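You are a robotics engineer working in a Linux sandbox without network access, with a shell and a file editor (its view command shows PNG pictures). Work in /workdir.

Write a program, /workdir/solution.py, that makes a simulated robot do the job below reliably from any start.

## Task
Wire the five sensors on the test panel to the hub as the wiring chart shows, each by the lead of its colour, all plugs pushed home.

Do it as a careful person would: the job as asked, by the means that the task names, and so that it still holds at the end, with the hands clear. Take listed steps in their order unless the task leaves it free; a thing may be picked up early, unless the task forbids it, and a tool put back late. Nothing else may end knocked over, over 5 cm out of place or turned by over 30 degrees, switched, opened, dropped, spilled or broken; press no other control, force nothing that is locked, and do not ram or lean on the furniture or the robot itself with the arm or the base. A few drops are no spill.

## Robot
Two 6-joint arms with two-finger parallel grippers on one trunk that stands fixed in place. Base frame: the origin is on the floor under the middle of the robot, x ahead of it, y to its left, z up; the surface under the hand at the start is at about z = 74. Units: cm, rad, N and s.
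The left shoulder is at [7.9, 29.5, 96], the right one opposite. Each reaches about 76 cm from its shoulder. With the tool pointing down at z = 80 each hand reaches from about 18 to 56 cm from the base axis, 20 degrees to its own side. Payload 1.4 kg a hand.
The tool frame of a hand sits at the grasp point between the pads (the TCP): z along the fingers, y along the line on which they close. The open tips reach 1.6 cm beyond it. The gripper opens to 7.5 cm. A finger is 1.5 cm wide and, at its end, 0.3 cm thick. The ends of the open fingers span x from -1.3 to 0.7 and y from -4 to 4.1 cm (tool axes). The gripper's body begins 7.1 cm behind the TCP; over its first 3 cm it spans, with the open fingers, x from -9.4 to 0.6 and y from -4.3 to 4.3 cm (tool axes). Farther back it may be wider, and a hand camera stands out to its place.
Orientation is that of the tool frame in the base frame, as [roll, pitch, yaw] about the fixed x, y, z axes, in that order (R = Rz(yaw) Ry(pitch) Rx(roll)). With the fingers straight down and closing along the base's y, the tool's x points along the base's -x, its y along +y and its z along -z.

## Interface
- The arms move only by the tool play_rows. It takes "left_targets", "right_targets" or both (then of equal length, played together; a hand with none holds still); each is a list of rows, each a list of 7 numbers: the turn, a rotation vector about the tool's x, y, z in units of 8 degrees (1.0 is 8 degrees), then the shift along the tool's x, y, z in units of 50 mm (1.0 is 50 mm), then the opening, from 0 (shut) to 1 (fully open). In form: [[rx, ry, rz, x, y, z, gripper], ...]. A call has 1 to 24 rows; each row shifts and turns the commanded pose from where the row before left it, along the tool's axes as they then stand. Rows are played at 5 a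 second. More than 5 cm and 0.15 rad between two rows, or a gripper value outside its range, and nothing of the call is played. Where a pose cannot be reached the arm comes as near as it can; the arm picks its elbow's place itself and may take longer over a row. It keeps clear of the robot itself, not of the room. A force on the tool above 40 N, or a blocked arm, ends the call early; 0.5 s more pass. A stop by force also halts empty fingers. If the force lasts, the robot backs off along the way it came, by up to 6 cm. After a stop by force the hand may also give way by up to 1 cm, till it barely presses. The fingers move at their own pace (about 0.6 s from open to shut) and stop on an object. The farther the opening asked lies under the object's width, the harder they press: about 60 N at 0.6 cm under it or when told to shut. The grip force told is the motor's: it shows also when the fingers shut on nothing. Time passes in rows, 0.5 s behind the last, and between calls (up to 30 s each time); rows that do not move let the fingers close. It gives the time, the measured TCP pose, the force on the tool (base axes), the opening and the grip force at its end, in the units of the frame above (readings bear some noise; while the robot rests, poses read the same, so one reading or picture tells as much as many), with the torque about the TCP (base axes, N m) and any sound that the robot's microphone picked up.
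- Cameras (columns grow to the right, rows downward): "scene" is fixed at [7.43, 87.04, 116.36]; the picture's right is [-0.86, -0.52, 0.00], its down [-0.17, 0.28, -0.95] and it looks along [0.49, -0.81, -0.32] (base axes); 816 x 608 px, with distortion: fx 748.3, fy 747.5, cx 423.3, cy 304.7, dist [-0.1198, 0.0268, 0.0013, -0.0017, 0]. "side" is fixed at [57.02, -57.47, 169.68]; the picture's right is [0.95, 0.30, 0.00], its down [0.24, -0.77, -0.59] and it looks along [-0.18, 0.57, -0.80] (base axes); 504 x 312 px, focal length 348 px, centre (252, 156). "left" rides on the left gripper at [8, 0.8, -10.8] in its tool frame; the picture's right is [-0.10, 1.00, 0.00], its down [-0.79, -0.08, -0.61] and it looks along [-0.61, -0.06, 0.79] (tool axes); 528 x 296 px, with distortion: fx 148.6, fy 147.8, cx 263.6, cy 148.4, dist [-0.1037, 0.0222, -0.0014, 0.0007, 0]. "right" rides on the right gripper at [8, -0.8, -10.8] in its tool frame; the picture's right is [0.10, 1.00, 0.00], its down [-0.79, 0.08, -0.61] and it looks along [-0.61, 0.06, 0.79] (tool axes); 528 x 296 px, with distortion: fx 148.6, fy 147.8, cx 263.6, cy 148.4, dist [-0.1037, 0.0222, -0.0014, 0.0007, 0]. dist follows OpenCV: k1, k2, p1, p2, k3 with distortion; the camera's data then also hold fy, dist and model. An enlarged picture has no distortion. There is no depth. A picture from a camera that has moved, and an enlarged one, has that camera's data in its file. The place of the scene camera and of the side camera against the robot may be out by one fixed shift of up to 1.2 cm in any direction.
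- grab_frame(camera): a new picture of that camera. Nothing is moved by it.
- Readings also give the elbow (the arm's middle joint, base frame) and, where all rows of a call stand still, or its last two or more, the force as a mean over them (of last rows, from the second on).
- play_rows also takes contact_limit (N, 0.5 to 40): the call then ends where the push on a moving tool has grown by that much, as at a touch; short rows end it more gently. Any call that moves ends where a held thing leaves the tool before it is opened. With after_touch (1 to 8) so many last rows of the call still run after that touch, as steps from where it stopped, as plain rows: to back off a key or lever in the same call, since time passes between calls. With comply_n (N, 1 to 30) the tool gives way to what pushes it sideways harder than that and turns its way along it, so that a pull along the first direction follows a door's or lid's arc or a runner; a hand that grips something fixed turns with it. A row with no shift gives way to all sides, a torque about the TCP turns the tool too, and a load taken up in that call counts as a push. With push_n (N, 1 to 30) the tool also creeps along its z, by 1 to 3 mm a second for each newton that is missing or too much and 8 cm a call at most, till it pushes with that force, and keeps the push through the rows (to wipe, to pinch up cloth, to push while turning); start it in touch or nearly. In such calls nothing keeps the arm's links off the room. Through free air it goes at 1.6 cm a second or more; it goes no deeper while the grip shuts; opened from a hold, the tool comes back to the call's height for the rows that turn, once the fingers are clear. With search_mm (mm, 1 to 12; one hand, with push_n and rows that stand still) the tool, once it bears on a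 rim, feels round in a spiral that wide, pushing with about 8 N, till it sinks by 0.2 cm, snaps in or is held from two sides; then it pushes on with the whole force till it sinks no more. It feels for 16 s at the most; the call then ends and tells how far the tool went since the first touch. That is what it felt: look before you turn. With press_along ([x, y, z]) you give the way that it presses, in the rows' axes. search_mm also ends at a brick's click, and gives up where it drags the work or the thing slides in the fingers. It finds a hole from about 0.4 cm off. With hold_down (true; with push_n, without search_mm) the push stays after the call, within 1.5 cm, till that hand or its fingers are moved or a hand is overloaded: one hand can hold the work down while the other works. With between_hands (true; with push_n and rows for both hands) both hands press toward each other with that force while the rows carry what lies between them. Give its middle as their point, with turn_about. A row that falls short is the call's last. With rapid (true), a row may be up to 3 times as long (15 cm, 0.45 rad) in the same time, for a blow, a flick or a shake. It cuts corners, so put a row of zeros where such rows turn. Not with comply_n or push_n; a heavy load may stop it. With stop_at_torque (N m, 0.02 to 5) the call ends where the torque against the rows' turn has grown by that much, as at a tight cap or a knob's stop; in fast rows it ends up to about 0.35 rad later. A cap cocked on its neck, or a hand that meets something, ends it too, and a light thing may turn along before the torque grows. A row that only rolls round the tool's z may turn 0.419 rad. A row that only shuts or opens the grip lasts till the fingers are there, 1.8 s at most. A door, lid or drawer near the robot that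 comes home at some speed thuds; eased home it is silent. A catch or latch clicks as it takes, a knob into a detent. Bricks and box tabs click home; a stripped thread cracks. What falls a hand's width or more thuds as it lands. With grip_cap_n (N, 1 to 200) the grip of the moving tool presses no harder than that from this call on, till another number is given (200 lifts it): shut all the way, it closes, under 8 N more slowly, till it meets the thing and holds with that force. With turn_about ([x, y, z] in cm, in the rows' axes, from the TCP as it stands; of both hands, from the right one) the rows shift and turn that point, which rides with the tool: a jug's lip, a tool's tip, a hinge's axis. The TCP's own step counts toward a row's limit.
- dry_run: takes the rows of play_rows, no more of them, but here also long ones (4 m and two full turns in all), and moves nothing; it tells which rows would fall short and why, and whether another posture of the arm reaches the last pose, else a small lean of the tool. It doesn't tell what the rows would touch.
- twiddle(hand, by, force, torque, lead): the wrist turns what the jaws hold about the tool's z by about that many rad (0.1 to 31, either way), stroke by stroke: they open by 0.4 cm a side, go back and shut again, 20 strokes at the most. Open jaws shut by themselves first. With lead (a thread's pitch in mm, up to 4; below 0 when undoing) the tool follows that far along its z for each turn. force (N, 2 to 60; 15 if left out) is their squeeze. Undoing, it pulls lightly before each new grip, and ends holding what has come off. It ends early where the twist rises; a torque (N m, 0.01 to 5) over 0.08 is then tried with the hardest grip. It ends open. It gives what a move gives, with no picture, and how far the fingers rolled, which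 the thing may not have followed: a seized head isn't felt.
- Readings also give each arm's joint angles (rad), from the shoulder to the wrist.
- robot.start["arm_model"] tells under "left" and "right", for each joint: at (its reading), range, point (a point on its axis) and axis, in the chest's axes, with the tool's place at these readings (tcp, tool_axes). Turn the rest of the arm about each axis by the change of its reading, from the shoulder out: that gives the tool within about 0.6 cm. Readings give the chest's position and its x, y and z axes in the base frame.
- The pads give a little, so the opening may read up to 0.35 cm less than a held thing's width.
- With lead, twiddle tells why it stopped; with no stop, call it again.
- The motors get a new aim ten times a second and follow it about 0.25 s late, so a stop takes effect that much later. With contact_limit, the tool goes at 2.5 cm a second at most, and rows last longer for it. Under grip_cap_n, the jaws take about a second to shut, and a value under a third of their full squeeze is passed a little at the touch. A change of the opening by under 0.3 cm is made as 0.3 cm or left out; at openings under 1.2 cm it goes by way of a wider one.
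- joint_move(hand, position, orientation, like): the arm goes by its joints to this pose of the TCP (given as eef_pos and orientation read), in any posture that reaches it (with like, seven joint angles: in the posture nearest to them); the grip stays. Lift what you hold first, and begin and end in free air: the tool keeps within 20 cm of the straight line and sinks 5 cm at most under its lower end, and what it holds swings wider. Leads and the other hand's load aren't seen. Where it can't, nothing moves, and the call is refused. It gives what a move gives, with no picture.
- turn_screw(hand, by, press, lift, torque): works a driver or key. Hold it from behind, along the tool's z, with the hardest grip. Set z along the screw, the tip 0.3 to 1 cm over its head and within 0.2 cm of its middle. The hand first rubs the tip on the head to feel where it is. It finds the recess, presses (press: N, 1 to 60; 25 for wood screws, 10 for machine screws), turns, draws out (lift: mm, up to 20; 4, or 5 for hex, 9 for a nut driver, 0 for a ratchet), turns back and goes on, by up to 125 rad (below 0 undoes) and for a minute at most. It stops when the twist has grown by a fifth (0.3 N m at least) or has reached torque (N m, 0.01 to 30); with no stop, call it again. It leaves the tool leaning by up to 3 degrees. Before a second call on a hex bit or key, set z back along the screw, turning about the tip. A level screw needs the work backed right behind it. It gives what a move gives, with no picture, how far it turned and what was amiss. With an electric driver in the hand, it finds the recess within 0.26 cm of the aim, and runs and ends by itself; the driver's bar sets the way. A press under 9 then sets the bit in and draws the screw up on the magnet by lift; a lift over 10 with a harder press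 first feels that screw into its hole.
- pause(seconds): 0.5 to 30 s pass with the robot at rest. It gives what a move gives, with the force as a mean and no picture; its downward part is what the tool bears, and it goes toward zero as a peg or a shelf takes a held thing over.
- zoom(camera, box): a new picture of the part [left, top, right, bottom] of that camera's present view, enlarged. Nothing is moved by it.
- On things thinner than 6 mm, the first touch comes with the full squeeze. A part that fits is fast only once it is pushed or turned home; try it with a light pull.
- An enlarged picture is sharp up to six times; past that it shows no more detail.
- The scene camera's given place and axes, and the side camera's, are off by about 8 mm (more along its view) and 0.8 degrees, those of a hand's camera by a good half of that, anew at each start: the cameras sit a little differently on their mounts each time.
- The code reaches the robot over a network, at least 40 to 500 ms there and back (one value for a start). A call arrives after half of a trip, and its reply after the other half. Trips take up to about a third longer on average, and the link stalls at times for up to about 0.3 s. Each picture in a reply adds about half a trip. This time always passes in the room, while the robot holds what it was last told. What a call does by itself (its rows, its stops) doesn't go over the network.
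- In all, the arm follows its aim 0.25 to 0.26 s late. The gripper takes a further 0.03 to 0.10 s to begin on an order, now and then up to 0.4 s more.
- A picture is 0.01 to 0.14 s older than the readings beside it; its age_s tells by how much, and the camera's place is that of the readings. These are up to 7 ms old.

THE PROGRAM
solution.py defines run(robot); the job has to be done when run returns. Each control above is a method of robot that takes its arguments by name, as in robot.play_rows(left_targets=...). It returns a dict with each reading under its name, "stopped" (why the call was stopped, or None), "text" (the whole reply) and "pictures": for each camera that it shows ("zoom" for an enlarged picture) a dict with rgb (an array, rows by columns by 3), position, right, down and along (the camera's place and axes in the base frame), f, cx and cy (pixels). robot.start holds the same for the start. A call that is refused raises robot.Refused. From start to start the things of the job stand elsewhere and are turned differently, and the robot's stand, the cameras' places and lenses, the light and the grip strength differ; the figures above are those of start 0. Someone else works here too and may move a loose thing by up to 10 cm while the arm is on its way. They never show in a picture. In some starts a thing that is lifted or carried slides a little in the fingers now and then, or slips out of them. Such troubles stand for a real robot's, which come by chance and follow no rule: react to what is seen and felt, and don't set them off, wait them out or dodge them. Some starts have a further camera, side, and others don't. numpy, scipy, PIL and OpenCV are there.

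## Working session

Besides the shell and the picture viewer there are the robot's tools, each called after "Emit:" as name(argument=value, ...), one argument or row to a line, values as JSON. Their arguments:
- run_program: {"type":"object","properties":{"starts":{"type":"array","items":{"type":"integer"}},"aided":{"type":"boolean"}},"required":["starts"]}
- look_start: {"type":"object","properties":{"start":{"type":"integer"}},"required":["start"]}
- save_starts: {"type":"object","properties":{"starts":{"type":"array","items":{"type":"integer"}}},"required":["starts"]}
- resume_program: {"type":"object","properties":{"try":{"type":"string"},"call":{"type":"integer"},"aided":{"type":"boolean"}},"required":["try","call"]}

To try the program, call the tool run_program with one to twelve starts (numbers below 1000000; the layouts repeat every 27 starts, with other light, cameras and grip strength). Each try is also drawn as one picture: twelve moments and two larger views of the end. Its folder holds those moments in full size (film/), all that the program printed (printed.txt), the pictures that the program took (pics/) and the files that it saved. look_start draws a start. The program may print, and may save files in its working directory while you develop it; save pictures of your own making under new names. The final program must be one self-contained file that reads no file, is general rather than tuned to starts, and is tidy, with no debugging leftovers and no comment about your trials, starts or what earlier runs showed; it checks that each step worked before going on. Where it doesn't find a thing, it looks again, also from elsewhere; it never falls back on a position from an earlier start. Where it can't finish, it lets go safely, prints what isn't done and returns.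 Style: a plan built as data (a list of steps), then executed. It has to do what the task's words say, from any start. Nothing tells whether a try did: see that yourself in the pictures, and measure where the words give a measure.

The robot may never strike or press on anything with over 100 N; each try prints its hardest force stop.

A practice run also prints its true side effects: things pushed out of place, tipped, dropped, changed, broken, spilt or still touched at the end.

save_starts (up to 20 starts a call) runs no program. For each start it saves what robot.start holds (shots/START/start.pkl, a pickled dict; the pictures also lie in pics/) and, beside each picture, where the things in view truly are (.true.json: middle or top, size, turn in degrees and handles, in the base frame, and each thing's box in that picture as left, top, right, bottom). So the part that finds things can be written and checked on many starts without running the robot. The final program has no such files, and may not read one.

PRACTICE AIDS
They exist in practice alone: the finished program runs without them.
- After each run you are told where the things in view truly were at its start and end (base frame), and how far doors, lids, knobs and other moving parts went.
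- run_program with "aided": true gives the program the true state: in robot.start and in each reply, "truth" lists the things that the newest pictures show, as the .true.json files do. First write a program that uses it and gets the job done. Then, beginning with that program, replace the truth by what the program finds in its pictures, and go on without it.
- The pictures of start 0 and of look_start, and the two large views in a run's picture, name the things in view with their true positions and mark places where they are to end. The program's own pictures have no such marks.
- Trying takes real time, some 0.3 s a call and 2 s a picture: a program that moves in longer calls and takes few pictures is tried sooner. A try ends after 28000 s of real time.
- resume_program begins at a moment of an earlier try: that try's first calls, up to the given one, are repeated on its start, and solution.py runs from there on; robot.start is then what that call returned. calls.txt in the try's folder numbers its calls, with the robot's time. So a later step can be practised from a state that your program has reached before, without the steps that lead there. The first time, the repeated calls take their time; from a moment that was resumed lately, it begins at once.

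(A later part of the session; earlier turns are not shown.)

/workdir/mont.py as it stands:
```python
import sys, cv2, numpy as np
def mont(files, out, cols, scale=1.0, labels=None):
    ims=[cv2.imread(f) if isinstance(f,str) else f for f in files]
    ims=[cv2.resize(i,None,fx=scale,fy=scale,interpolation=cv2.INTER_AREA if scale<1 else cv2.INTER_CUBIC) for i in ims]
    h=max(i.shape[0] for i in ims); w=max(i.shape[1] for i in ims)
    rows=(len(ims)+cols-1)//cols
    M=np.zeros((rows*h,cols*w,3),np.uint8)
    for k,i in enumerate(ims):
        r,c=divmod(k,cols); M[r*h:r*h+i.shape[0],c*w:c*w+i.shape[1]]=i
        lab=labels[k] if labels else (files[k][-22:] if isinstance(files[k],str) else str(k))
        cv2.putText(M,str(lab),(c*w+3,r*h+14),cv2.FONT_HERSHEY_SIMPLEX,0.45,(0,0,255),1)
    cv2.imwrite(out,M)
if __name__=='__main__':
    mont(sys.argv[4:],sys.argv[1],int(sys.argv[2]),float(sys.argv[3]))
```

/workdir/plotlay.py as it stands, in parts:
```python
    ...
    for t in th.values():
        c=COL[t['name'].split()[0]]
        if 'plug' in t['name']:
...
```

View /workdir/tmp/a.png

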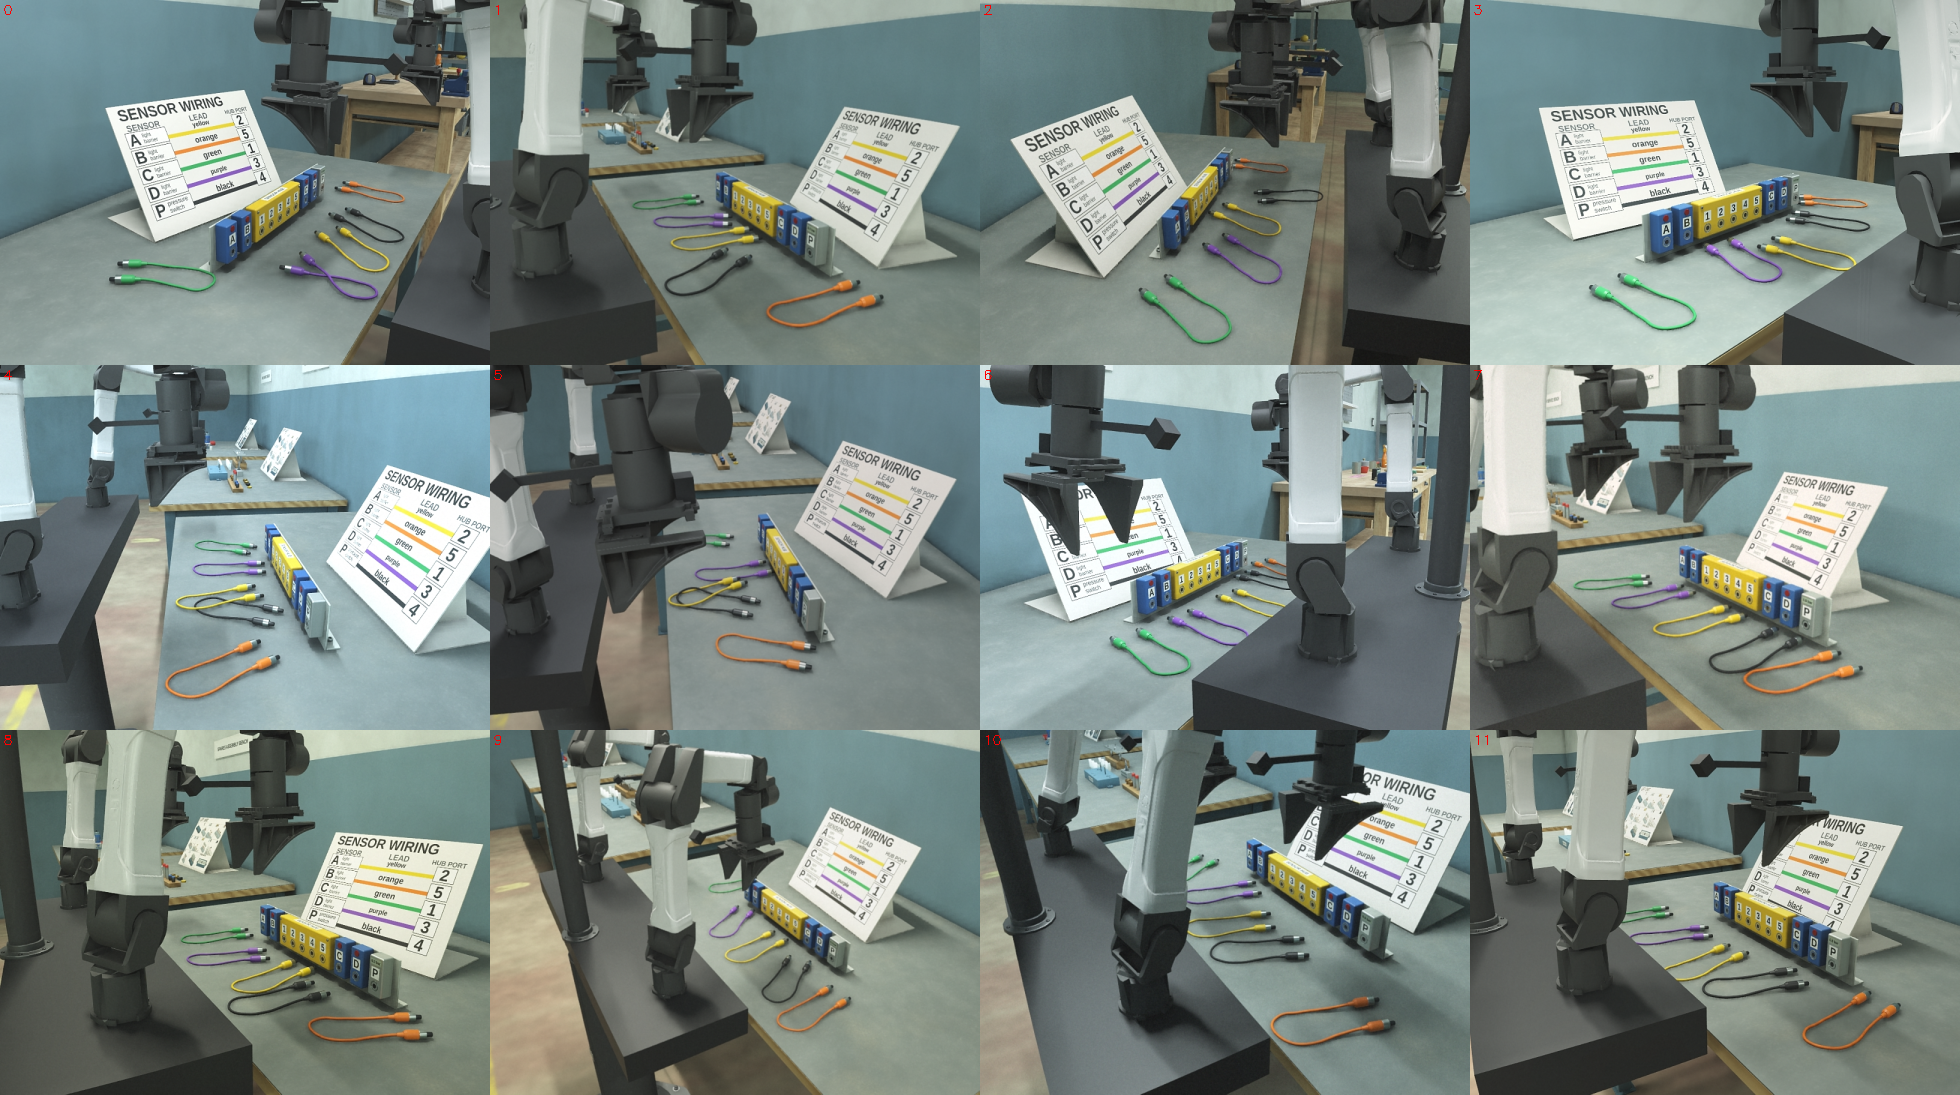

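```bash
cd /workdir; sed -i "s/        c=COL\[t\['name'\].split()\[0\]\]/        if t['name'].split()[0] not in COL: print('   ',t); continue\n        c=COL[t['name'].split()[0]]/" plotlay.py; python3 plotlay.py
```

```text
0 ['scene', 'right', 'left', 'side'] [33.04, 21.7, 99.69] [27.98, -43.46, 99.35] [  7.43  87.04 116.36] (608, 816, 3) 748.3 (296, 528, 3) 148.6 [0.02, 0.01, 96.0] [(74.9, 94)] 74.7
1 ['scene', 'right', 'left', 'side'] [28.02, 43.55, 99.37] [28.95, -16.56, 99.65] [  7.55 -81.28 108.91] (608, 816, 3) 711.2 (296, 528, 3) 148.6 [0.01, 0.01, 96.01] [] 74.7
    {'name': 'wiring chart', 'centre': [68.4, 11.2, 87.3], 'size': [42.0, 19.3, 26.5], 'yaw': -91.0, 'tilt': 0, 'foot_top_z': [74.0, 100.5], 'box': [196, 169, 347, 269]}
2 ['scene', 'right', 'left', 'side'] [29.68, 15.26, 99.7] [31.03, -12.33, 99.62] [ 20.37  82.94 119.36] (608, 816, 3) 641.5 (296, 528, 3) 148.6 [-0.0, -0.01, 96.0] [] 74.7
3 ['scene', 'right', 'left', 'side'] [30.32, 13.72, 99.67] [27.99, -43.94, 102.75] [ -4.47  74.38 107.44] (608, 816, 3) 741.7 (296, 528, 3) 148.6 [0.02, 0.01, 96.0] [] 74.7
4 ['scene', 'right', 'left', 'side'] [29.2, 41.48, 99.52] [28.17, -17.96, 99.67] [ 34.99 -87.5  114.86] (608, 816, 3) 648.2 (296, 528, 3) 148.6 [-0.01, -0.0, 96.0] [] 74.7
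5 ['scene', 'right', 'left', 'side'] [27.92, 43.99, 99.54] [24.26, -48.53, 102.66] [ 29.27 -90.26 126.4 ] (608, 816, 3) 732.5 (296, 528, 3) 148.6 [-0.01, -0.0, 95.99] [(74.8, 88)] 74.7
6 ['scene', 'right', 'left', 'side'] [29.75, 40.87, 99.65] [29.36, -26.4, 99.66] [ -6.95  77.07 110.53] (608, 816, 3) 748.3 (296, 528, 3) 148.6 [0.02, 0.02, 95.99] [] 74.7
7 ['scene', 'right', 'left', 'side'] [27.15, 2.91, 99.72] [30.33, -25.21, 99.66] [ -1.01 -78.36 109.01] (608, 816, 3) 748.3 (296, 528, 3) 148.6 [0.01, -0.01, 96.01] [] 74.7
8 ['scene', 'right', 'left', 'side'] [27.92, 43.56, 99.3] [30.03, -14.43, 99.61] [ -1.01 -77.72 110.88] (608, 816, 3) 723.2 (296, 528, 3) 148.6 [0.03, 0.01, 96.01] [] 74.7
9 ['scene', 'right', 'left', 'side'] [29.68, 40.95, 99.61] [28.31, -17.69, 99.66] [-18.76 -98.71 144.05] (608, 816, 3) 748.3 (296, 528, 3) 148.6 [-0.01, 0.02, 96.0] [] 74.7
    {'name': 'wiring chart', 'centre': [70.9, -3.9, 87.3], 'size': [42.0, 19.3, 26.5], 'yaw': -86.0, 'tilt': 0, 'foot_top_z': [74.0, 100.5], 'box': [187, 179, 308, 278]}
10 ['scene', 'right', 'left', 'side'] [26.95, 4.9, 99.74] [34.39, -23.91, 99.62] [ -4.12 -74.95 124.63] (608, 816, 3) 748.3 (296, 528, 3) 148.6 [-0.01, 0.01, 96.01] [] 74.7
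    {'name': 'wiring chart', 'centre': [67.1, -4.0, 87.3], 'size': [42.0, 19.3, 26.5], 'yaw': -93.0, 'tilt': 0, 'foot_top_z': [74.0, 100.5], 'box': [44, 161, 195, 262]}
11 ['scene', 'right', 'left', 'side'] [29.7, 40.95, 99.6] [32.74, -27.88, 99.71] [ -5.14 -82.91 112.84] (608, 816, 3) 748.3 (296, 528, 3) 148.6 [-0.01, -0.02, 95.98] [] 74.7
    {'name': 'wiring chart', 'centre': [71.1, -3.3, 87.3], 'size': [42.0, 19.3, 26.5], 'yaw': -81.0, 'tilt': 0, 'foot_top_z': [74.0, 100.5], 'box': [174, 168, 289, 273]}
12 ['scene', 'right', 'left', 'side'] [30.06, 14.31, 99.63] [31.43, -11.3, 99.61] [  2.79 -75.04 106.77] (608, 816, 3) 725.1 (296, 528, 3) 148.6 [-0.0, -0.0, 95.99] [(74.8, 88)] 74.7
13 ['scene', 'right', 'left', 'side'] [29.73, 40.96, 99.61] [29.13, -26.49, 99.65] [   1.53 -120.65  122.55] (608, 816, 3) 748.3 (296, 528, 3) 148.6 [-0.01, -0.01, 95.99] [] 74.7
    {'name': 'wiring chart', 'centre': [73.0, -11.2, 87.3], 'size': [42.0, 19.3, 26.5], 'yaw': -97.0, 'tilt': 0, 'foot_top_z': [74.0, 100.5], 'box': [122, 177, 259, 277]}
14 ['scene', 'right', 'left', 'side'] [29.68, 15.36, 99.63] [31.15, -12.13, 99.62] [  2.07  68.11 126.19] (608, 816, 3) 748.3 (296, 528, 3) 148.6 [-0.0, -0.0, 96.0] [] 74.7
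15 ['scene', 'right', 'left', 'side'] [28.88, 16.71, 99.66] [28.03, -43.97, 99.49] [ -1.86  73.22 122.74] (608, 816, 3) 740.9 (296, 528, 3) 148.6 [0.01, 0.01, 96.0] [] 74.7
16 ['scene', 'right', 'left', 'side'] [30.33, 39.02, 99.59] [31.57, -23.6, 102.28] [ 10.92 -95.75 108.32] (608, 816, 3) 748.3 (296, 528, 3) 148.6 [-0.01, -0.0, 96.01] [] 74.7
17 ['scene', 'right', 'left', 'side'] [24.24, 48.52, 99.49] [31.14, -12.2, 99.61] [ 17.44  90.78 108.56] (608, 816, 3) 748.3 (296, 528, 3) 148.6 [0.01, -0.01, 96.0] [] 74.7
18 ['scene', 'right', 'left', 'side'] [26.3, 46.45, 99.59] [26.15, -46.17, 101.43] [ 33.27 -87.52 117.55] (608, 816, 3) 735.4 (296, 528, 3) 148.6 [0.01, -0.0, 96.01] [(74.8, 89)] 74.7
19 ['scene', 'right', 'left', 'side'] [31.12, 11.83, 99.7] [24.34, -48.53, 99.58] [ 20.35  72.25 108.68] (608, 816, 3) 663.0 (296, 528, 3) 148.6 [0.01, 0.0, 96.01] [(74.8, 88)] 74.7
20 ['scene', 'right', 'left', 'side'] [26.26, 7.82, 99.71] [24.29, -48.45, 101.77] [ 11.88 -88.61 106.85] (608, 816, 3) 748.3 (296, 528, 3) 148.6 [-0.01, -0.01, 96.01] [(74.9, 94)] 74.7
21 ['scene', 'right', 'left', 'side'] [31.13, 12.2, 99.66] [29.83, -14.84, 102.54] [  2.04  75.47 116.3 ] (608, 816, 3) 652.6 (296, 528, 3) 148.6 [-0.0, -0.01, 96.01] [] 74.7
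22 ['scene', 'right', 'left', 'side'] [30.68, 38.11, 99.56] [32.52, -35.41, 99.65] [ -9.3  -70.41 121.9 ] (608, 816, 3) 669.0 (296, 528, 3) 148.6 [0.01, 0.01, 96.01] [] 74.7
    {'name': 'wiring chart', 'centre': [73.1, -21.4, 87.3], 'size': [42.0, 19.3, 26.5], 'yaw': -82.0, 'tilt': 0, 'foot_top_z': [74.0, 100.5], 'box': [155, 178, 267, 273]}
23 ['scene', 'right', 'left', 'side'] [27.13, 3.5, 99.73] [31.22, -24.11, 99.67] [ 15.35 -89.12 119.81] (608, 816, 3) 635.6 (296, 528, 3) 148.6 [0.0, 0.0, 95.99] [] 74.7
24 ['scene', 'right', 'left', 'side'] [27.0, 4.59, 99.73] [28.46, -17.56, 99.67] [ 19.01 -92.98 116.9 ] (608, 816, 3) 648.5 (296, 528, 3) 148.6 [0.0, 0.01, 95.98] [] 74.7
25 ['scene', 'right', 'left', 'side'] [27.98, 43.54, 99.48] [30.26, -14.08, 99.6] [ -6.26 -72.79 119.06] (608, 816, 3) 708.6 (296, 528, 3) 148.6 [0.0, 0.01, 96.0] [(74.8, 89)] 74.7
26 ['scene', 'right', 'left', 'side'] [29.36, 41.52, 99.58] [32.46, -22.4, 99.65] [ 12.65 -82.23 123.2 ] (608, 816, 3) 654.6 (296, 528, 3) 148.6 [0.01, -0.01, 95.98] [(74.8, 88)] 74.7
```

View /workdir/tmp/a.png

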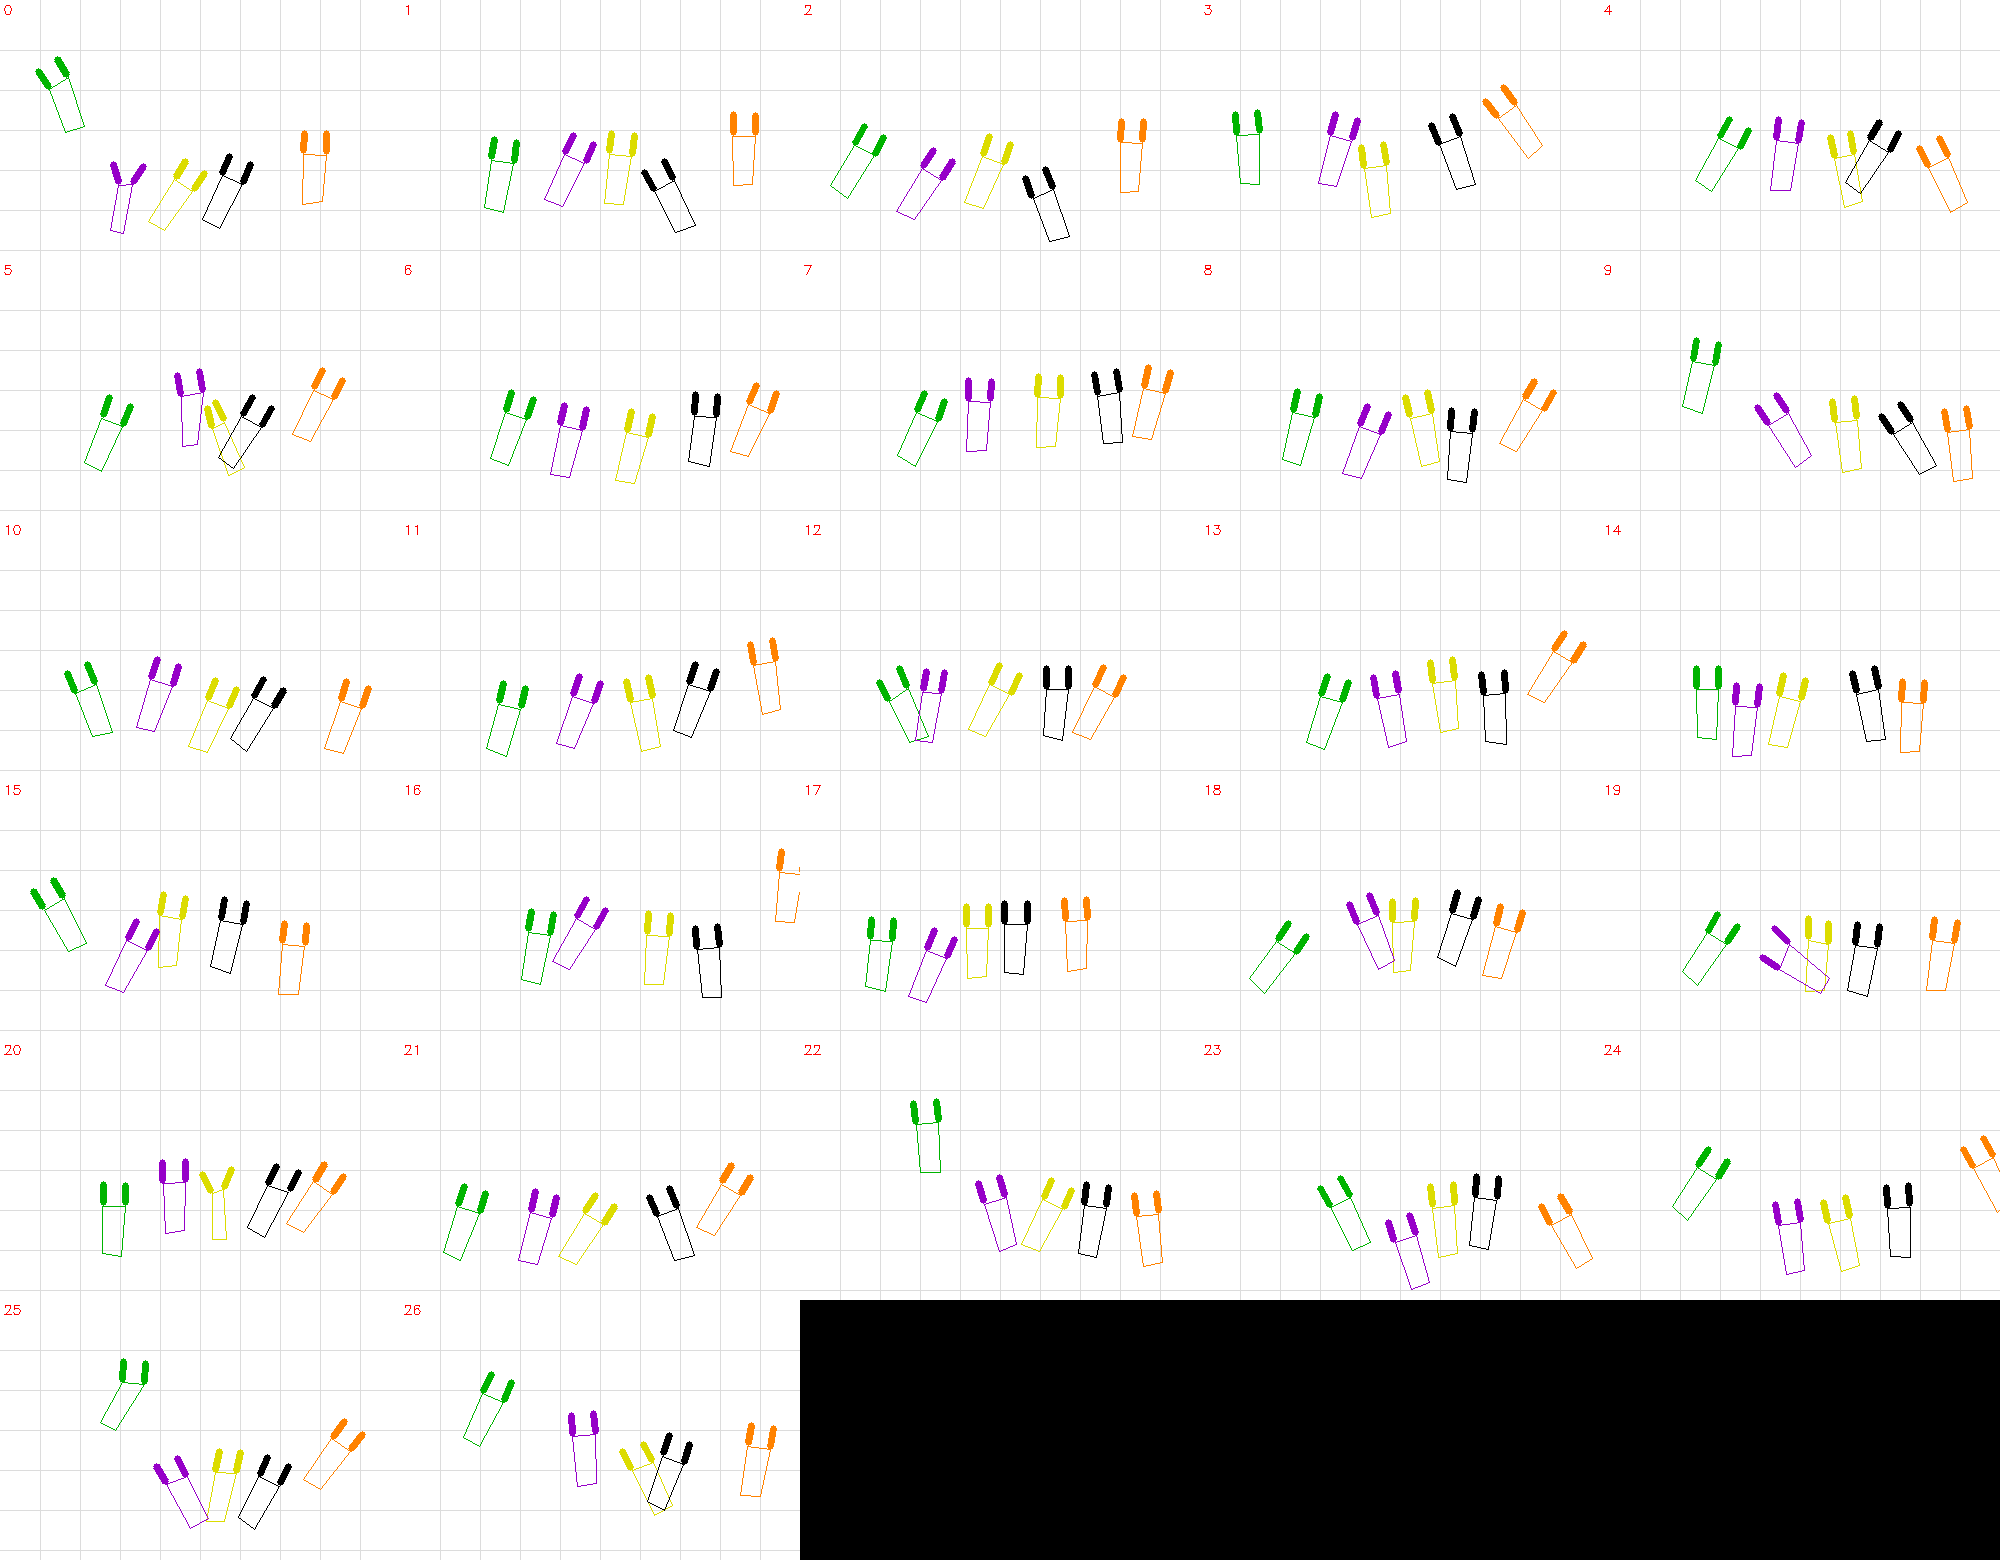

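```bash
cd /workdir; cat > solution.py <<'E'
import numpy as np, cv2, pickle
def run(robot):
    print([a for a in dir(robot) if not a.startswith('_')])
    print(robot.start.get('truth'))
    for i,(cam,box) in enumerate([('scene',[340,330,480,450]),('scene',[440,330,620,470]),('scene',[170,410,270,490]),('scene',[430,260,570,380])]):
        r=robot.zoom(camera=cam,box=box)
        print(r['text'])
        p=r['pictures']['zoom']
        print({k:(v if k!='rgb' else v.shape) for k,v in p.items()})
        cv2.imwrite(f'z{i}.png',p['rgb'][...,::-1])
    r=robot.zoom(camera='left',box=[200,100,330,200])
    p=r['pictures']['zoom']
    print({k:(v if k!='rgb' else v.shape) for k,v in p.items()})
    r=robot.play_rows(left_targets=[[0,0,0,0,0,0.5,0]]*4)
    print(r['text'], r['pictures'].keys(), r.keys())
    r=robot.dry_run(left_targets=[[0,0,0,0,0,0.5,0]]*4)
    print(r)
    r=robot.pause(seconds=0.5)
    print(r)
E
```

```text
(no output)
```

Emit:
run_program(
  starts=[0],
  aided=true,
)

```text
start 0: the program ran to its end; ended at 3 s after 8 calls; force stops 0; side effects: none; picture: runs/003_start0/film.png
truly, at the start (base frame, cm): yellow lead middle [30.1, 8.0, 74.3]; yellow plug middle [40.3, 4.8, 74.7], turned -122.0 degrees; yellow plug middle [37.2, 0.1, 74.7], turned -123.0 degrees; orange lead middle [36.6, -28.4, 74.3]; orange plug middle [47.0, -26.0, 74.7], turned -92.0 degrees; orange plug middle [46.8, -31.6, 74.7], turned -92.0 degrees; green lead middle [55.1, 32.4, 74.3]; green plug middle [62.8, 39.2, 74.7], turned -57.0 degrees; green plug middle [65.8, 34.5, 74.7], turned -57.0 degrees; purple lead middle [29.8, 20.1, 74.6]; purple plug middle [39.2, 21.0, 74.9], turned 103.0 degrees; purple plug middle [38.9, 15.3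, 74.7], turned 56.0 degrees; black lead middle [30.8, -5.2, 74.3]; black plug middle [41.4, -6.6, 74.7], turned -113.0 degrees; black plug middle [39.2, -11.8, 74.7], turned -113.0 degrees
truly, at the end (base frame, cm): yellow lead middle [30.1, 8.0, 74.3]; yellow plug middle [40.3, 4.8, 74.7], turned -122.0 degrees; yellow plug middle [37.2, 0.1, 74.7], turned -123.0 degrees; orange lead middle [36.6, -28.4, 74.3]; orange plug middle [47.0, -26.0, 74.7], turned -92.0 degrees; orange plug middle [46.8, -31.6, 74.7], turned -92.0 degrees; green lead middle [55.1, 32.4, 74.3]; green plug middle [62.8, 39.2, 74.7], turned -57.0 degrees; green plug middle [65.8, 34.5, 74.7], turned -57.0 degrees; purple lead middle [29.8, 20.1, 74.6]; purple plug middle [39.2, 21.0, 74.9], turned 103.0 degrees; purple plug middle [38.9, 15.3, 74.7], turned 56.0 degrees; black lead middle [30.8, -5.2, 74.3]; black plug middle [41.4, -6.6, 74.7], turned -113.0 degrees; black plug middle [39.2, -11.8, 74.7], turned -113.0 degrees; wiring chart middle [73.6, 2.2, 87.3], turned -102.0 degrees
7, 0.0, 1.681, 1.368, 1.585, -0.463], 'right_elbow': [9.9, -31.9, 122.28], 'chest position': [0.02, 0.01, 96.0], 'chest axes': [[1.0, 0.0, 0.0], [0.0, 1.0, 0.0], [0.0, 0.0, 1.0]], 'truth': [{'name': 'yellow lead', 'centre': [30.1, 8.0, 74.3], 'corners': [[27.1, 13.0, 74.2], [24.9, 8.8, 74.2], [34.7, 1.8, 74.7], [37.7, 6.4, 74.7]], 'top_z': 74.7}, {'name': 'yellow plug', 'centre': [40.3, 4.8, 74.7], 'size': [1.5, 1.5, 4.5], 'yaw': -122.0, 'tilt': 90, 'foot_top_z': [74.0, 75.5]}, {'name': 'yellow plug', 'centre': [37.2, 0.1, 74.7], 'size': [1.5, 1.5, 4.5], 'yaw': -123.0, 'tilt': 90, 'foot_top_z': [74.0, 75.5]}, {'name': 'orange lead', 'centre': [36.6, -28.4, 74.3], 'corners': [[31.5, -25.6, 74.2], [32.1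, -30.7, 74.2], [43.7, -31.5, 74.7], [44.0, -25.9, 74.7]], 'top_z': 74.7}, {'name': 'orange plug', 'centre': [47.0, -26.0, 74.7], 'size': [1.5, 1.5, 4.5], 'yaw': -92.0, 'tilt': 90, 'foot_top_z': [74.0, 75.5]}, {'name': 'orange plug', 'centre': [46.8, -31.6, 74.7], 'size': [1.5, 1.5, 4.5], 'yaw': -92.0, 'tilt': 90, 'foot_top_z': [74.0, 75.5]}, {'name': 'green lead', 'centre': [55.1, 32.4, 74.3], 'corners': [[60.2, 37.6, 74.7], [49.5, 33.7, 74.2], [50.8, 29.0, 74.2], [63.2, 32.8, 74.7]], 'top_z': 74.7}, {'name': 'green plug', 'centre': [62.8, 39.2, 74.7], 'size': [1.5, 1.5, 4.5], 'yaw': -57.0, 'tilt': 90, 'foot_top_z': [74.0, 75.5]}, {'name': 'green plug', 'centre': [65.8, 34.5, 74.7], 'size': [1.5, 1.5, 4.5], 'yaw': -57.0, 'tilt': 90, 'foot_top_z': [74.0, 75.5]}, {'name': 'purple lead', 'centre': [29.8, 20.1, 74.6], 'corners': [[24.9, 22.5, 74.4], [24.1, 19.1, 74.2], [36.3, 17.0, 74.8], [36.2, 20.3, 74.7]], 'top_z': 75.1}, {'name': 'purple plug', 'centre': [39.2, 21.0, 74.9], 'size': [1.5, 1.5, 4.5], 'yaw': 103.0, 'tilt': 94, 'foot_top_z': [74.0, 75.8]}, {'name': 'purple plug', 'centre': [38.9, 15.3, 74.7], 'size': [1.5, 1.5, 4.5], 'yaw': 56.0, 'tilt': 90, 'foot_top_z': [74.0, 75.5]}, {'name': 'black lead', 'centre': [30.8, -5.2, 74.3], 'corners': [[27.6, -0.7, 74.2], [25.3, -4.9, 74.2], [36.4, -10.6, 74.7], [38.6, -5.5, 74.7]], 'top_z': 74.7}, {'name': 'black plug', 'centre': [41.4, -6.6, 74.7], 'size': [1.5, 1.5, 4.5], 'yaw': -113.0, 'tilt': 90, 'foot_top_z': [74.0, 75.5]}, {'name': 'black plug', 'centre': [39.2, -11.8, 74.7], 'size': [1.5, 1.5, 4.5], 'yaw': -113.0, 'tilt': 90, 'foot_top_z': [74.0, 75.5]}, {'name': 'wiring chart', 'centre': [73.6, 2.2, 87.3], 'size': [42.0, 19.3, 26.5], 'yaw': -102.0, 'tilt': 0, 'foot_top_z': [74.0, 100.5]}], 'pictures': {}}
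```

```bash
cd /workdir; ls -R runs/003_start0; cut -c1-900 runs/003_start0/printed.txt; cat runs/003_start0/calls.txt; python3 mont.py tmp/a.png 2 1 runs/003_start0/z*.png
```

```text
runs/003_start0:
calls.txt
film
film.png
pics
printed.txt
solution.py
z0.png
z1.png
z2.png
z3.png

runs/003_start0/film:
00_0s.png
01_0s.png
02_0s.png
03_0s.png
04_0s.png
05_0s.png
06_3s.png
07_3s.png
08_3s.png
09_3s.png
10_3s.png
11_3s.png

runs/003_start0/pics:
000_left.json
000_left.png
000_right.json
000_right.png
000_scene.json
000_scene.png
000_side.json
000_side.png
001_zoom.json
001_zoom.png
002_zoom.json
002_zoom.png
003_zoom.json
003_zoom.png
004_zoom.json
004_zoom.png
005_zoom.json
005_zoom.png
['Refused', 'start']
[{'name': 'yellow lead', 'centre': [30.1, 8.0, 74.3], 'corners': [[27.1, 13.0, 74.2], [24.9, 8.8, 74.2], [34.7, 1.8, 74.7], [37.7, 6.4, 74.7]], 'top_z': 74.7}, {'name': 'yellow plug', 'centre': [40.3, 4.8, 74.7], 'size': [1.5, 1.5, 4.5], 'yaw': -122.0, 'tilt': 90, 'foot_top_z': [74.0, 75.5]}, {'name': 'yellow plug', 'centre': [37.2, 0.1, 74.7], 'size': [1.5, 1.5, 4.5], 'yaw': -123.0, 'tilt': 90, 'foot_top_z': [74.0, 75.5]}, {'name': 'orange lead', 'centre': [36.6, -28.4, 74.3], 'corners': [[31.5, -25.6, 74.2], [32.1, -30.7, 74.2], [43.7, -31.5, 74.7], [44.0, -25.9, 74.7]], 'top_z': 74.7}, {'name': 'orange plug', 'centre': [47.0, -26.0, 74.7], 'size': [1.5, 1.5, 4.5], 'yaw': -92.0, 'tilt': 90, 'foot_top_z': [74.0, 75.5]}, {'name': 'orange plug', 'centre': [46.8, -31.6, 74.7], 'size': [1.5, 1.5, 4.5], 'yaw': -92.0, 'tilt': 90, 'foot_top_z': [74.0, 75.5]}, {'name': 'green lead', 'centre': [
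5.01 times; it has an f, cx and cy of its own
{'position': array([  7.43,  87.04, 116.36]), 'right': array([-0.8566, -0.516 ,  0.    ]), 'down': array([-0.1657,  0.275 , -0.9471]), 'along': array([ 0.4887, -0.8112, -0.321 ]), 'f': 3749.5, 'cx': 474.6, 'cy': -126.9, 'age_s': 0.015, 'rgb': (606, 816, 3)}
4.25 times; it has an f, cx and cy of its own
{'position': array([  7.43,  87.04, 116.36]), 'right': array([-0.8566, -0.516 ,  0.    ]), 'down': array([-0.1657,  0.275 , -0.9471]), 'along': array([ 0.4887, -0.8112, -0.321 ]), 'f': 3181.0, 'cx': -52.1, 'cy': -107.7, 'age_s': 0.025, 'rgb': (606, 816, 3)}
7.31 times; it has an f, cx and cy of its own
{'position': array([  7.43,  87.04, 116.36]), 'right': array([-0.8566, -0.516 ,  0.    ]), 'down': array([-0.1657,  0.275 , -0.9471]), 'along': array([ 0.4887, -0.8112, -0.321 ]), 'f': 5468.8, 'cx': 1914.2, 'cy': -775.1, 'age_s': 0.035, 'rgb': (606, 816, 3)}
5.01 times; it has an f, cx and cy of its own
{'position': array([  7.43,  87.04, 116.36]), 'right': array([-0.8566, -0.516 ,  0.    ]), 'down': array([-0.1657,  0.275 , -0.9471]), 'along': array([ 0.4887, -0.8112, -0.321 ]), 'f': 3749.5, 'cx': 21.2, 'cy': 225.7, 'age_s': 0.045, 'rgb': (606, 816, 3)}
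{'position': array([ 25.03,  22.56, 110.47]), 'right': array([0.0997, 0.995 , 0.0047]), 'down': array([ 0.787 , -0.0818,  0.6115]), 'along': array([ 0.6088, -0.0573, -0.7912]), 'f': 423.9, 'cx': 259.9, 'cy': 142.7, 'age_s': 0.042, 'rgb': (296, 528, 3)}
time_s: 1.9
left_eef_pos: [33.02, 21.54, 89.88]
left_orientation: [3.14, 0.004, 3.14]
left_contact_force: [-0.2, -0.4, 1.6]
left_wrist_torque: [0.02, 0.07, 0.03]
left_opening: 0.0
left_gripper_force: 44.7
left_joint angles: [0.265, 0.246, 0.0, 1.874, 1.018, 1.574, 0.262]
left_elbow: [14.19, 27.81, 121.59]
right_eef_pos: [27.98, -43.46, 99.35]
right_orientation: [-3.126, -0.002, 3.138]
right_contact_force: [-0.5, 0.1, 0.2]
right_wrist_torque: [0.01, 0.02, -0.01]
right_opening: 7.5
right_gripper_force: 0.1
right_joint angles: [-0.464, 0.087, 0.0, 1.681, 1.368, 1.585, -0.463]
right_elbow: [9.9, -31.9, 122.28]
left joints allow a turn about the tool's z of: [2.443, -1.745]
chest position: [0.02, 0.01, 96.0]
chest axes: [[1.0, 0.0, 0.0], [0.0, 1.0, 0.0], [0.0, 0.0, 1.0]] dict_keys([]) dict_keys(['stopped', 'text', 'time_s', 'left_eef_pos', 'left_orientation', 'left_contact_force', 'left_wrist_torque', 'left_opening', 'left_gripper_force', 'left_joint angles', 'left_elbow', 'right_eef_pos', 'right_orientation', 'right_contact_force', 'right_wrist_torque', 'right_opening', 'right_gripper_force', 'right_joint angles', 'right_elbow', "left joints allow a turn about the tool's z of", 'chest position', 'chest axes', 'truth', 'pictures'])
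{'stopped': None, 'text': 'every row is in reach', 'every row is in reach': '', 'truth': [{'name': 'yellow lead', 'centre': [30.1, 8.0, 74.3], 'corners': [[27.1, 13.0, 74.2], [24.9, 8.8, 74.2], [34.7, 1.8, 74.7], [37.7, 6.4, 74.7]], 'top_z': 74.7}, {'name': 'yellow plug', 'centre': [40.3, 4.8, 74.7], 'size': [1.5, 1.5, 4.5], 'yaw': -122.0, 'tilt': 90, 'foot_top_z': [74.0, 75.5]}, {'name': 'yellow plug', 'centre': [37.2, 0.1, 74.7], 'size': [1.5, 1.5, 4.5], 'yaw': -123.0, 'tilt': 90, 'foot_top_z': [74.0, 75.5]}, {'name': 'orange lead', 'centre': [36.6, -28.4, 74.3], 'corners': [[31.5, -25.6, 74.2], [32.1, -30.7, 74.2], [43.7, -31.5, 74.7], [44.0, -25.9, 74.7]], 'top_z': 74.7}, {'name': 'orange plug', 'centre': [47.0, -26.0, 74.7], 'size': [1.5, 1.5, 4.5], 'yaw': -92.0, 'tilt': 90, 'foot_top_z': [74.0, 75.5]}, {'name': 'orange plug', 'centre': [46.8, -31.6, 74.7], 'size': [1.5, 1.5, 4.5], 
{'stopped': None, 'text': 'time_s: 3.0\nleft_eef_pos: [33.01, 21.52, 89.89]\nleft_orientation: [3.14, 0.004, 3.14]\nleft_contact_force: [0.5, -0.3, 1.2]\nleft_mean force: [0.17, -0.03, 0.31]\nleft_wrist_torque: [-0.03, 0.02, 0.03]\nleft_opening: 0.0\nleft_gripper_force: 44.9\nleft_joint angles: [0.265, 0.246, 0.0, 1.874, 1.018, 1.574, 0.262]\nleft_elbow: [14.1, 27.79, 121.6]\nright_eef_pos: [27.98, -43.46, 99.35]\nright_orientation: [-3.126, -0.002, 3.138]\nright_contact_force: [0.5, 0.2, -0.2]\nright_mean force: [0.44, 0.2, 0.09]\nright_wrist_torque: [-0.01, 0.01, 0.01]\nright_opening: 7.5\nright_gripper_force: 0.1\nright_joint angles: [-0.464, 0.087, 0.0, 1.681, 1.368, 1.585, -0.463]\nright_elbow: [9.9, -31.9, 122.28]\nchest position: [0.02, 0.01, 96.0]\nchest axes: [[1.0, 0.0, 0.0], [0.0, 1.0, 0.0], [0.0, 0.0, 1.0]]', 'time_s': 3.0, 'left_eef_pos': [33.01, 21.52, 89.89], 'left_orienta
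1 0.1 s zoom
2 0.2 s zoom
3 0.3 s zoom
4 0.4 s zoom
5 0.5 s zoom
6 1.9 s play_rows
7 1.9 s dry_run
8 3.0 s pause
```

View /workdir/tmp/a.png

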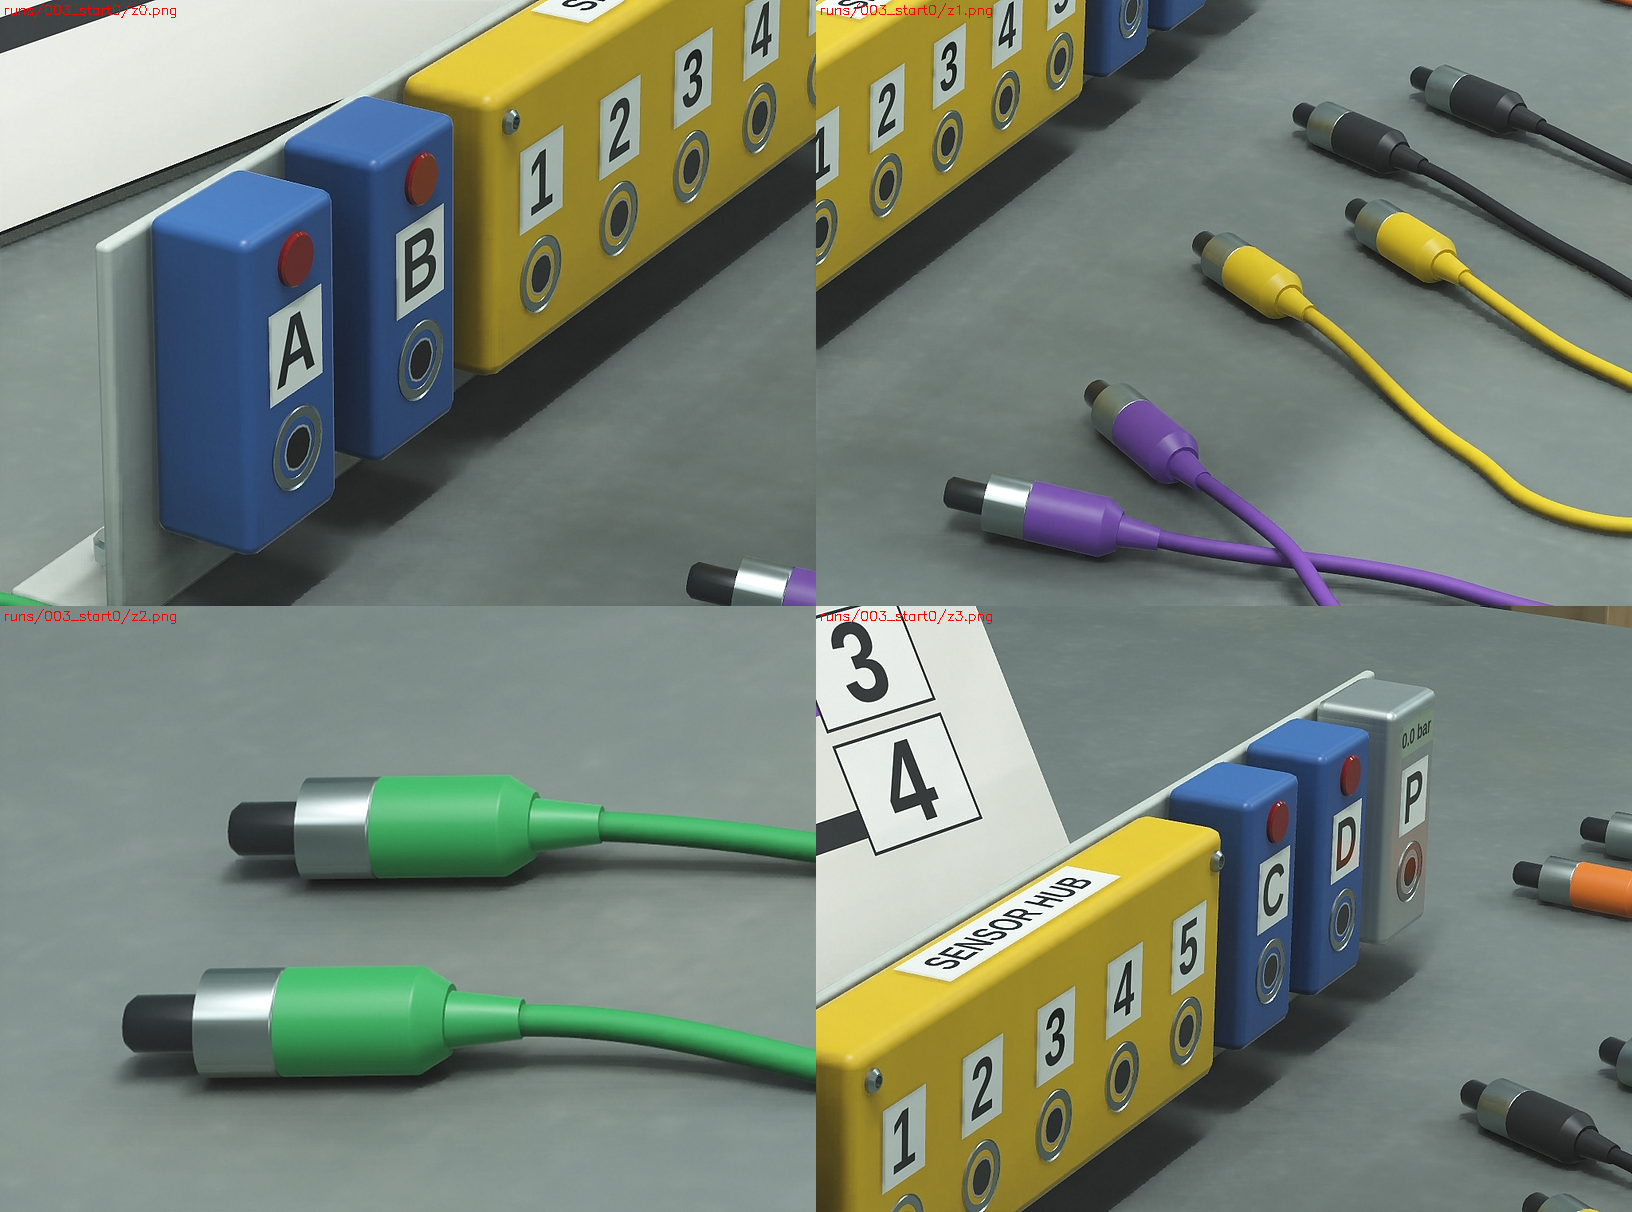

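```bash
cd /workdir; mkdir -p src; cat > src/x_base.py <<'E'
import numpy as np, cv2, pickle, time
from scipy.spatial.transform import Rotation as Rot
np.set_printoptions(precision=2, suppress=True, linewidth=160)
def pose(R,p):
    T=np.eye(4); T[:3,:3]=R; T[:3,3]=p; return T
def tool_R(yaw,tilt):
    return Rot.from_euler('z',yaw).as_matrix()@Rot.from_euler('y',-tilt).as_matrix()@np.diag([-1.,1,-1])
class X:
    def __init__(s,robot):
        s.r=robot; s.last=robot.start; s.grip={h:robot.start[h+'_opening']/7.5 for h in('left','right')}; s.n=0; s.log=[]; s.t0=time.time()
    def call(s,name,**k):
        t=time.time()
        r=getattr(s.r,name)(**k)
        if 'left_eef_pos' in r: s.last=r
        s.log.append((name,k,{a:b for a,b in r.items() if a!='pictures'}))
        s.dt=time.time()-t
        return r
    def T(s,h):
        return pose(Rot.from_euler('xyz',s.last[h+'_orientation']).as_matrix(),s.last[h+'_eef_pos'])
    def rows(s,A,B,g,step=3.0,rstep=0.12):
        rv=Rot.from_matrix(A[:3,:3].T@B[:3,:3]).as_rotvec(); d=B[:3,3]-A[:3,3]
        n=int(max(1,np.ceil(np.linalg.norm(d)/step),np.ceil(np.linalg.norm(rv)/rstep)))
        out=[]
        for i in range(n):
            R=A[:3,:3]@Rot.from_rotvec(rv*i/n).as_matrix()
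            out.append([*map(float,rv/n/np.radians(8)),*map(float,R.T@d/n/5),float(g)])
        return out
    def go(s,h,B,g=None,step=3.0,**k):
        if g is not None: s.grip[h]=g
        rows=s.rows(s.T(h),B,s.grip[h],step)
        for i in range(0,len(rows),24):
            r=s.call('play_rows',**{h+'_targets':rows[i:i+24]},**k)
        T=s.T(h)
        print(f"go {h} t={r['time_s']} dt={s.dt:.1f} to",B[:3,3],'err',T[:3,3]-B[:3,3],np.degrees(Rot.from_matrix(T[:3,:3]@B[:3,:3].T).as_rotvec()),'F',r[h+'_contact_force'],'open',r[h+'_opening'],r['stopped'])
        return r
    def hold(s,h,g=None,n=1,**k):
        if g is not None: s.grip[h]=g
        r=s.call('play_rows',**{h+'_targets':[[0,0,0,0,0,0,s.grip[h]]]*n},**k)
        print(f"hold {h} t={r['time_s']} dt={s.dt:.1f}",s.T(h)[:3,3],r[h+'_orientation'],'F',r[h+'_contact_force'],'open',r[h+'_opening'],r[h+'_gripper_force'],r['stopped'])
        return r
    def pic(s,cam,name,box=None):
        r=s.call('grab_frame',camera=cam) if box is None else s.call('zoom',camera=cam,box=[int(b) for b in box])
        p=r['pictures']['zoom' if box is not None else cam]
        cv2.imwrite(name+'.png',p['rgb'][...,::-1])
        pickle.dump(dict(pic=p,last={a:b for a,b in s.last.items() if a!='pictures'},truth=r.get('truth')),open(name+'.pkl','wb'))
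        print('pic',name,f'dt={s.dt:.1f}',list(r.keys()) if s.n==0 else '')
        s.n+=1
        return p
    def zat(s,cam,name,P,half):
        c=s.r.start['pictures'][cam]
        d=np.array(P)-c['position']; z=d@c['along']
        u=c['cx']+c['f']*(d@c['right'])/z; v=c['cy']+c['f']*(d@c['down'])/z
        w=half*c['f']/z; H,W=c['rgb'].shape[:2]
        return s.pic(cam,name,[max(0,u-w),max(0,v-w*H/W),min(W,u+w),min(H,v+w*H/W)])
    def save(s):
        pickle.dump(s.log,open('log.pkl','wb')); print('real',time.time()-s.t0)
E
cat src/x_base.py > solution.py; cat >> solution.py <<'E'
def run(robot):
    x=X(robot); d=np.radians
    x.go('right',pose(tool_R(0,0),[25,-45,100]))
    for i in range(3): x.hold('left')
    B=pose(tool_R(0,d(30)),[42,8,86])
    x.go('left',B,g=0.5); x.go('left',B); x.go('left',B); x.hold('left',n=3)
    x.pic('left','a0'); x.pic('left','a1',[132,74,396,222]); x.pic('left','a2',[220,123,308,173])
    x.zat('scene','a3',[42,8,88],14); x.zat('side','a4',[42,8,88],14)
    B=pose(tool_R(0,d(30)),[42,8,80])
    x.go('left',B,g=1); x.pic('left','a5'); x.pic('left','a6',[132,74,396,222])
    B=pose(tool_R(0,d(45)),[42,8,80])
    x.go('left',B,g=0); x.pic('left','a7'); x.pic('left','a8',[132,74,396,222]); x.zat('scene','a9',[42,8,82],14)
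    for k in range(6):
        r=x.call('play_rows',left_targets=[[0,0,0,0,0.02,0,0]]); print(r['left_eef_pos'],r['left_orientation'])
    for k in range(6):
        r=x.call('play_rows',left_targets=[[0,0,0,0,-0.02,0,0]]); print(r['left_eef_pos'],r['left_orientation'])
    x.save()
E
```

```text
(no output)
```

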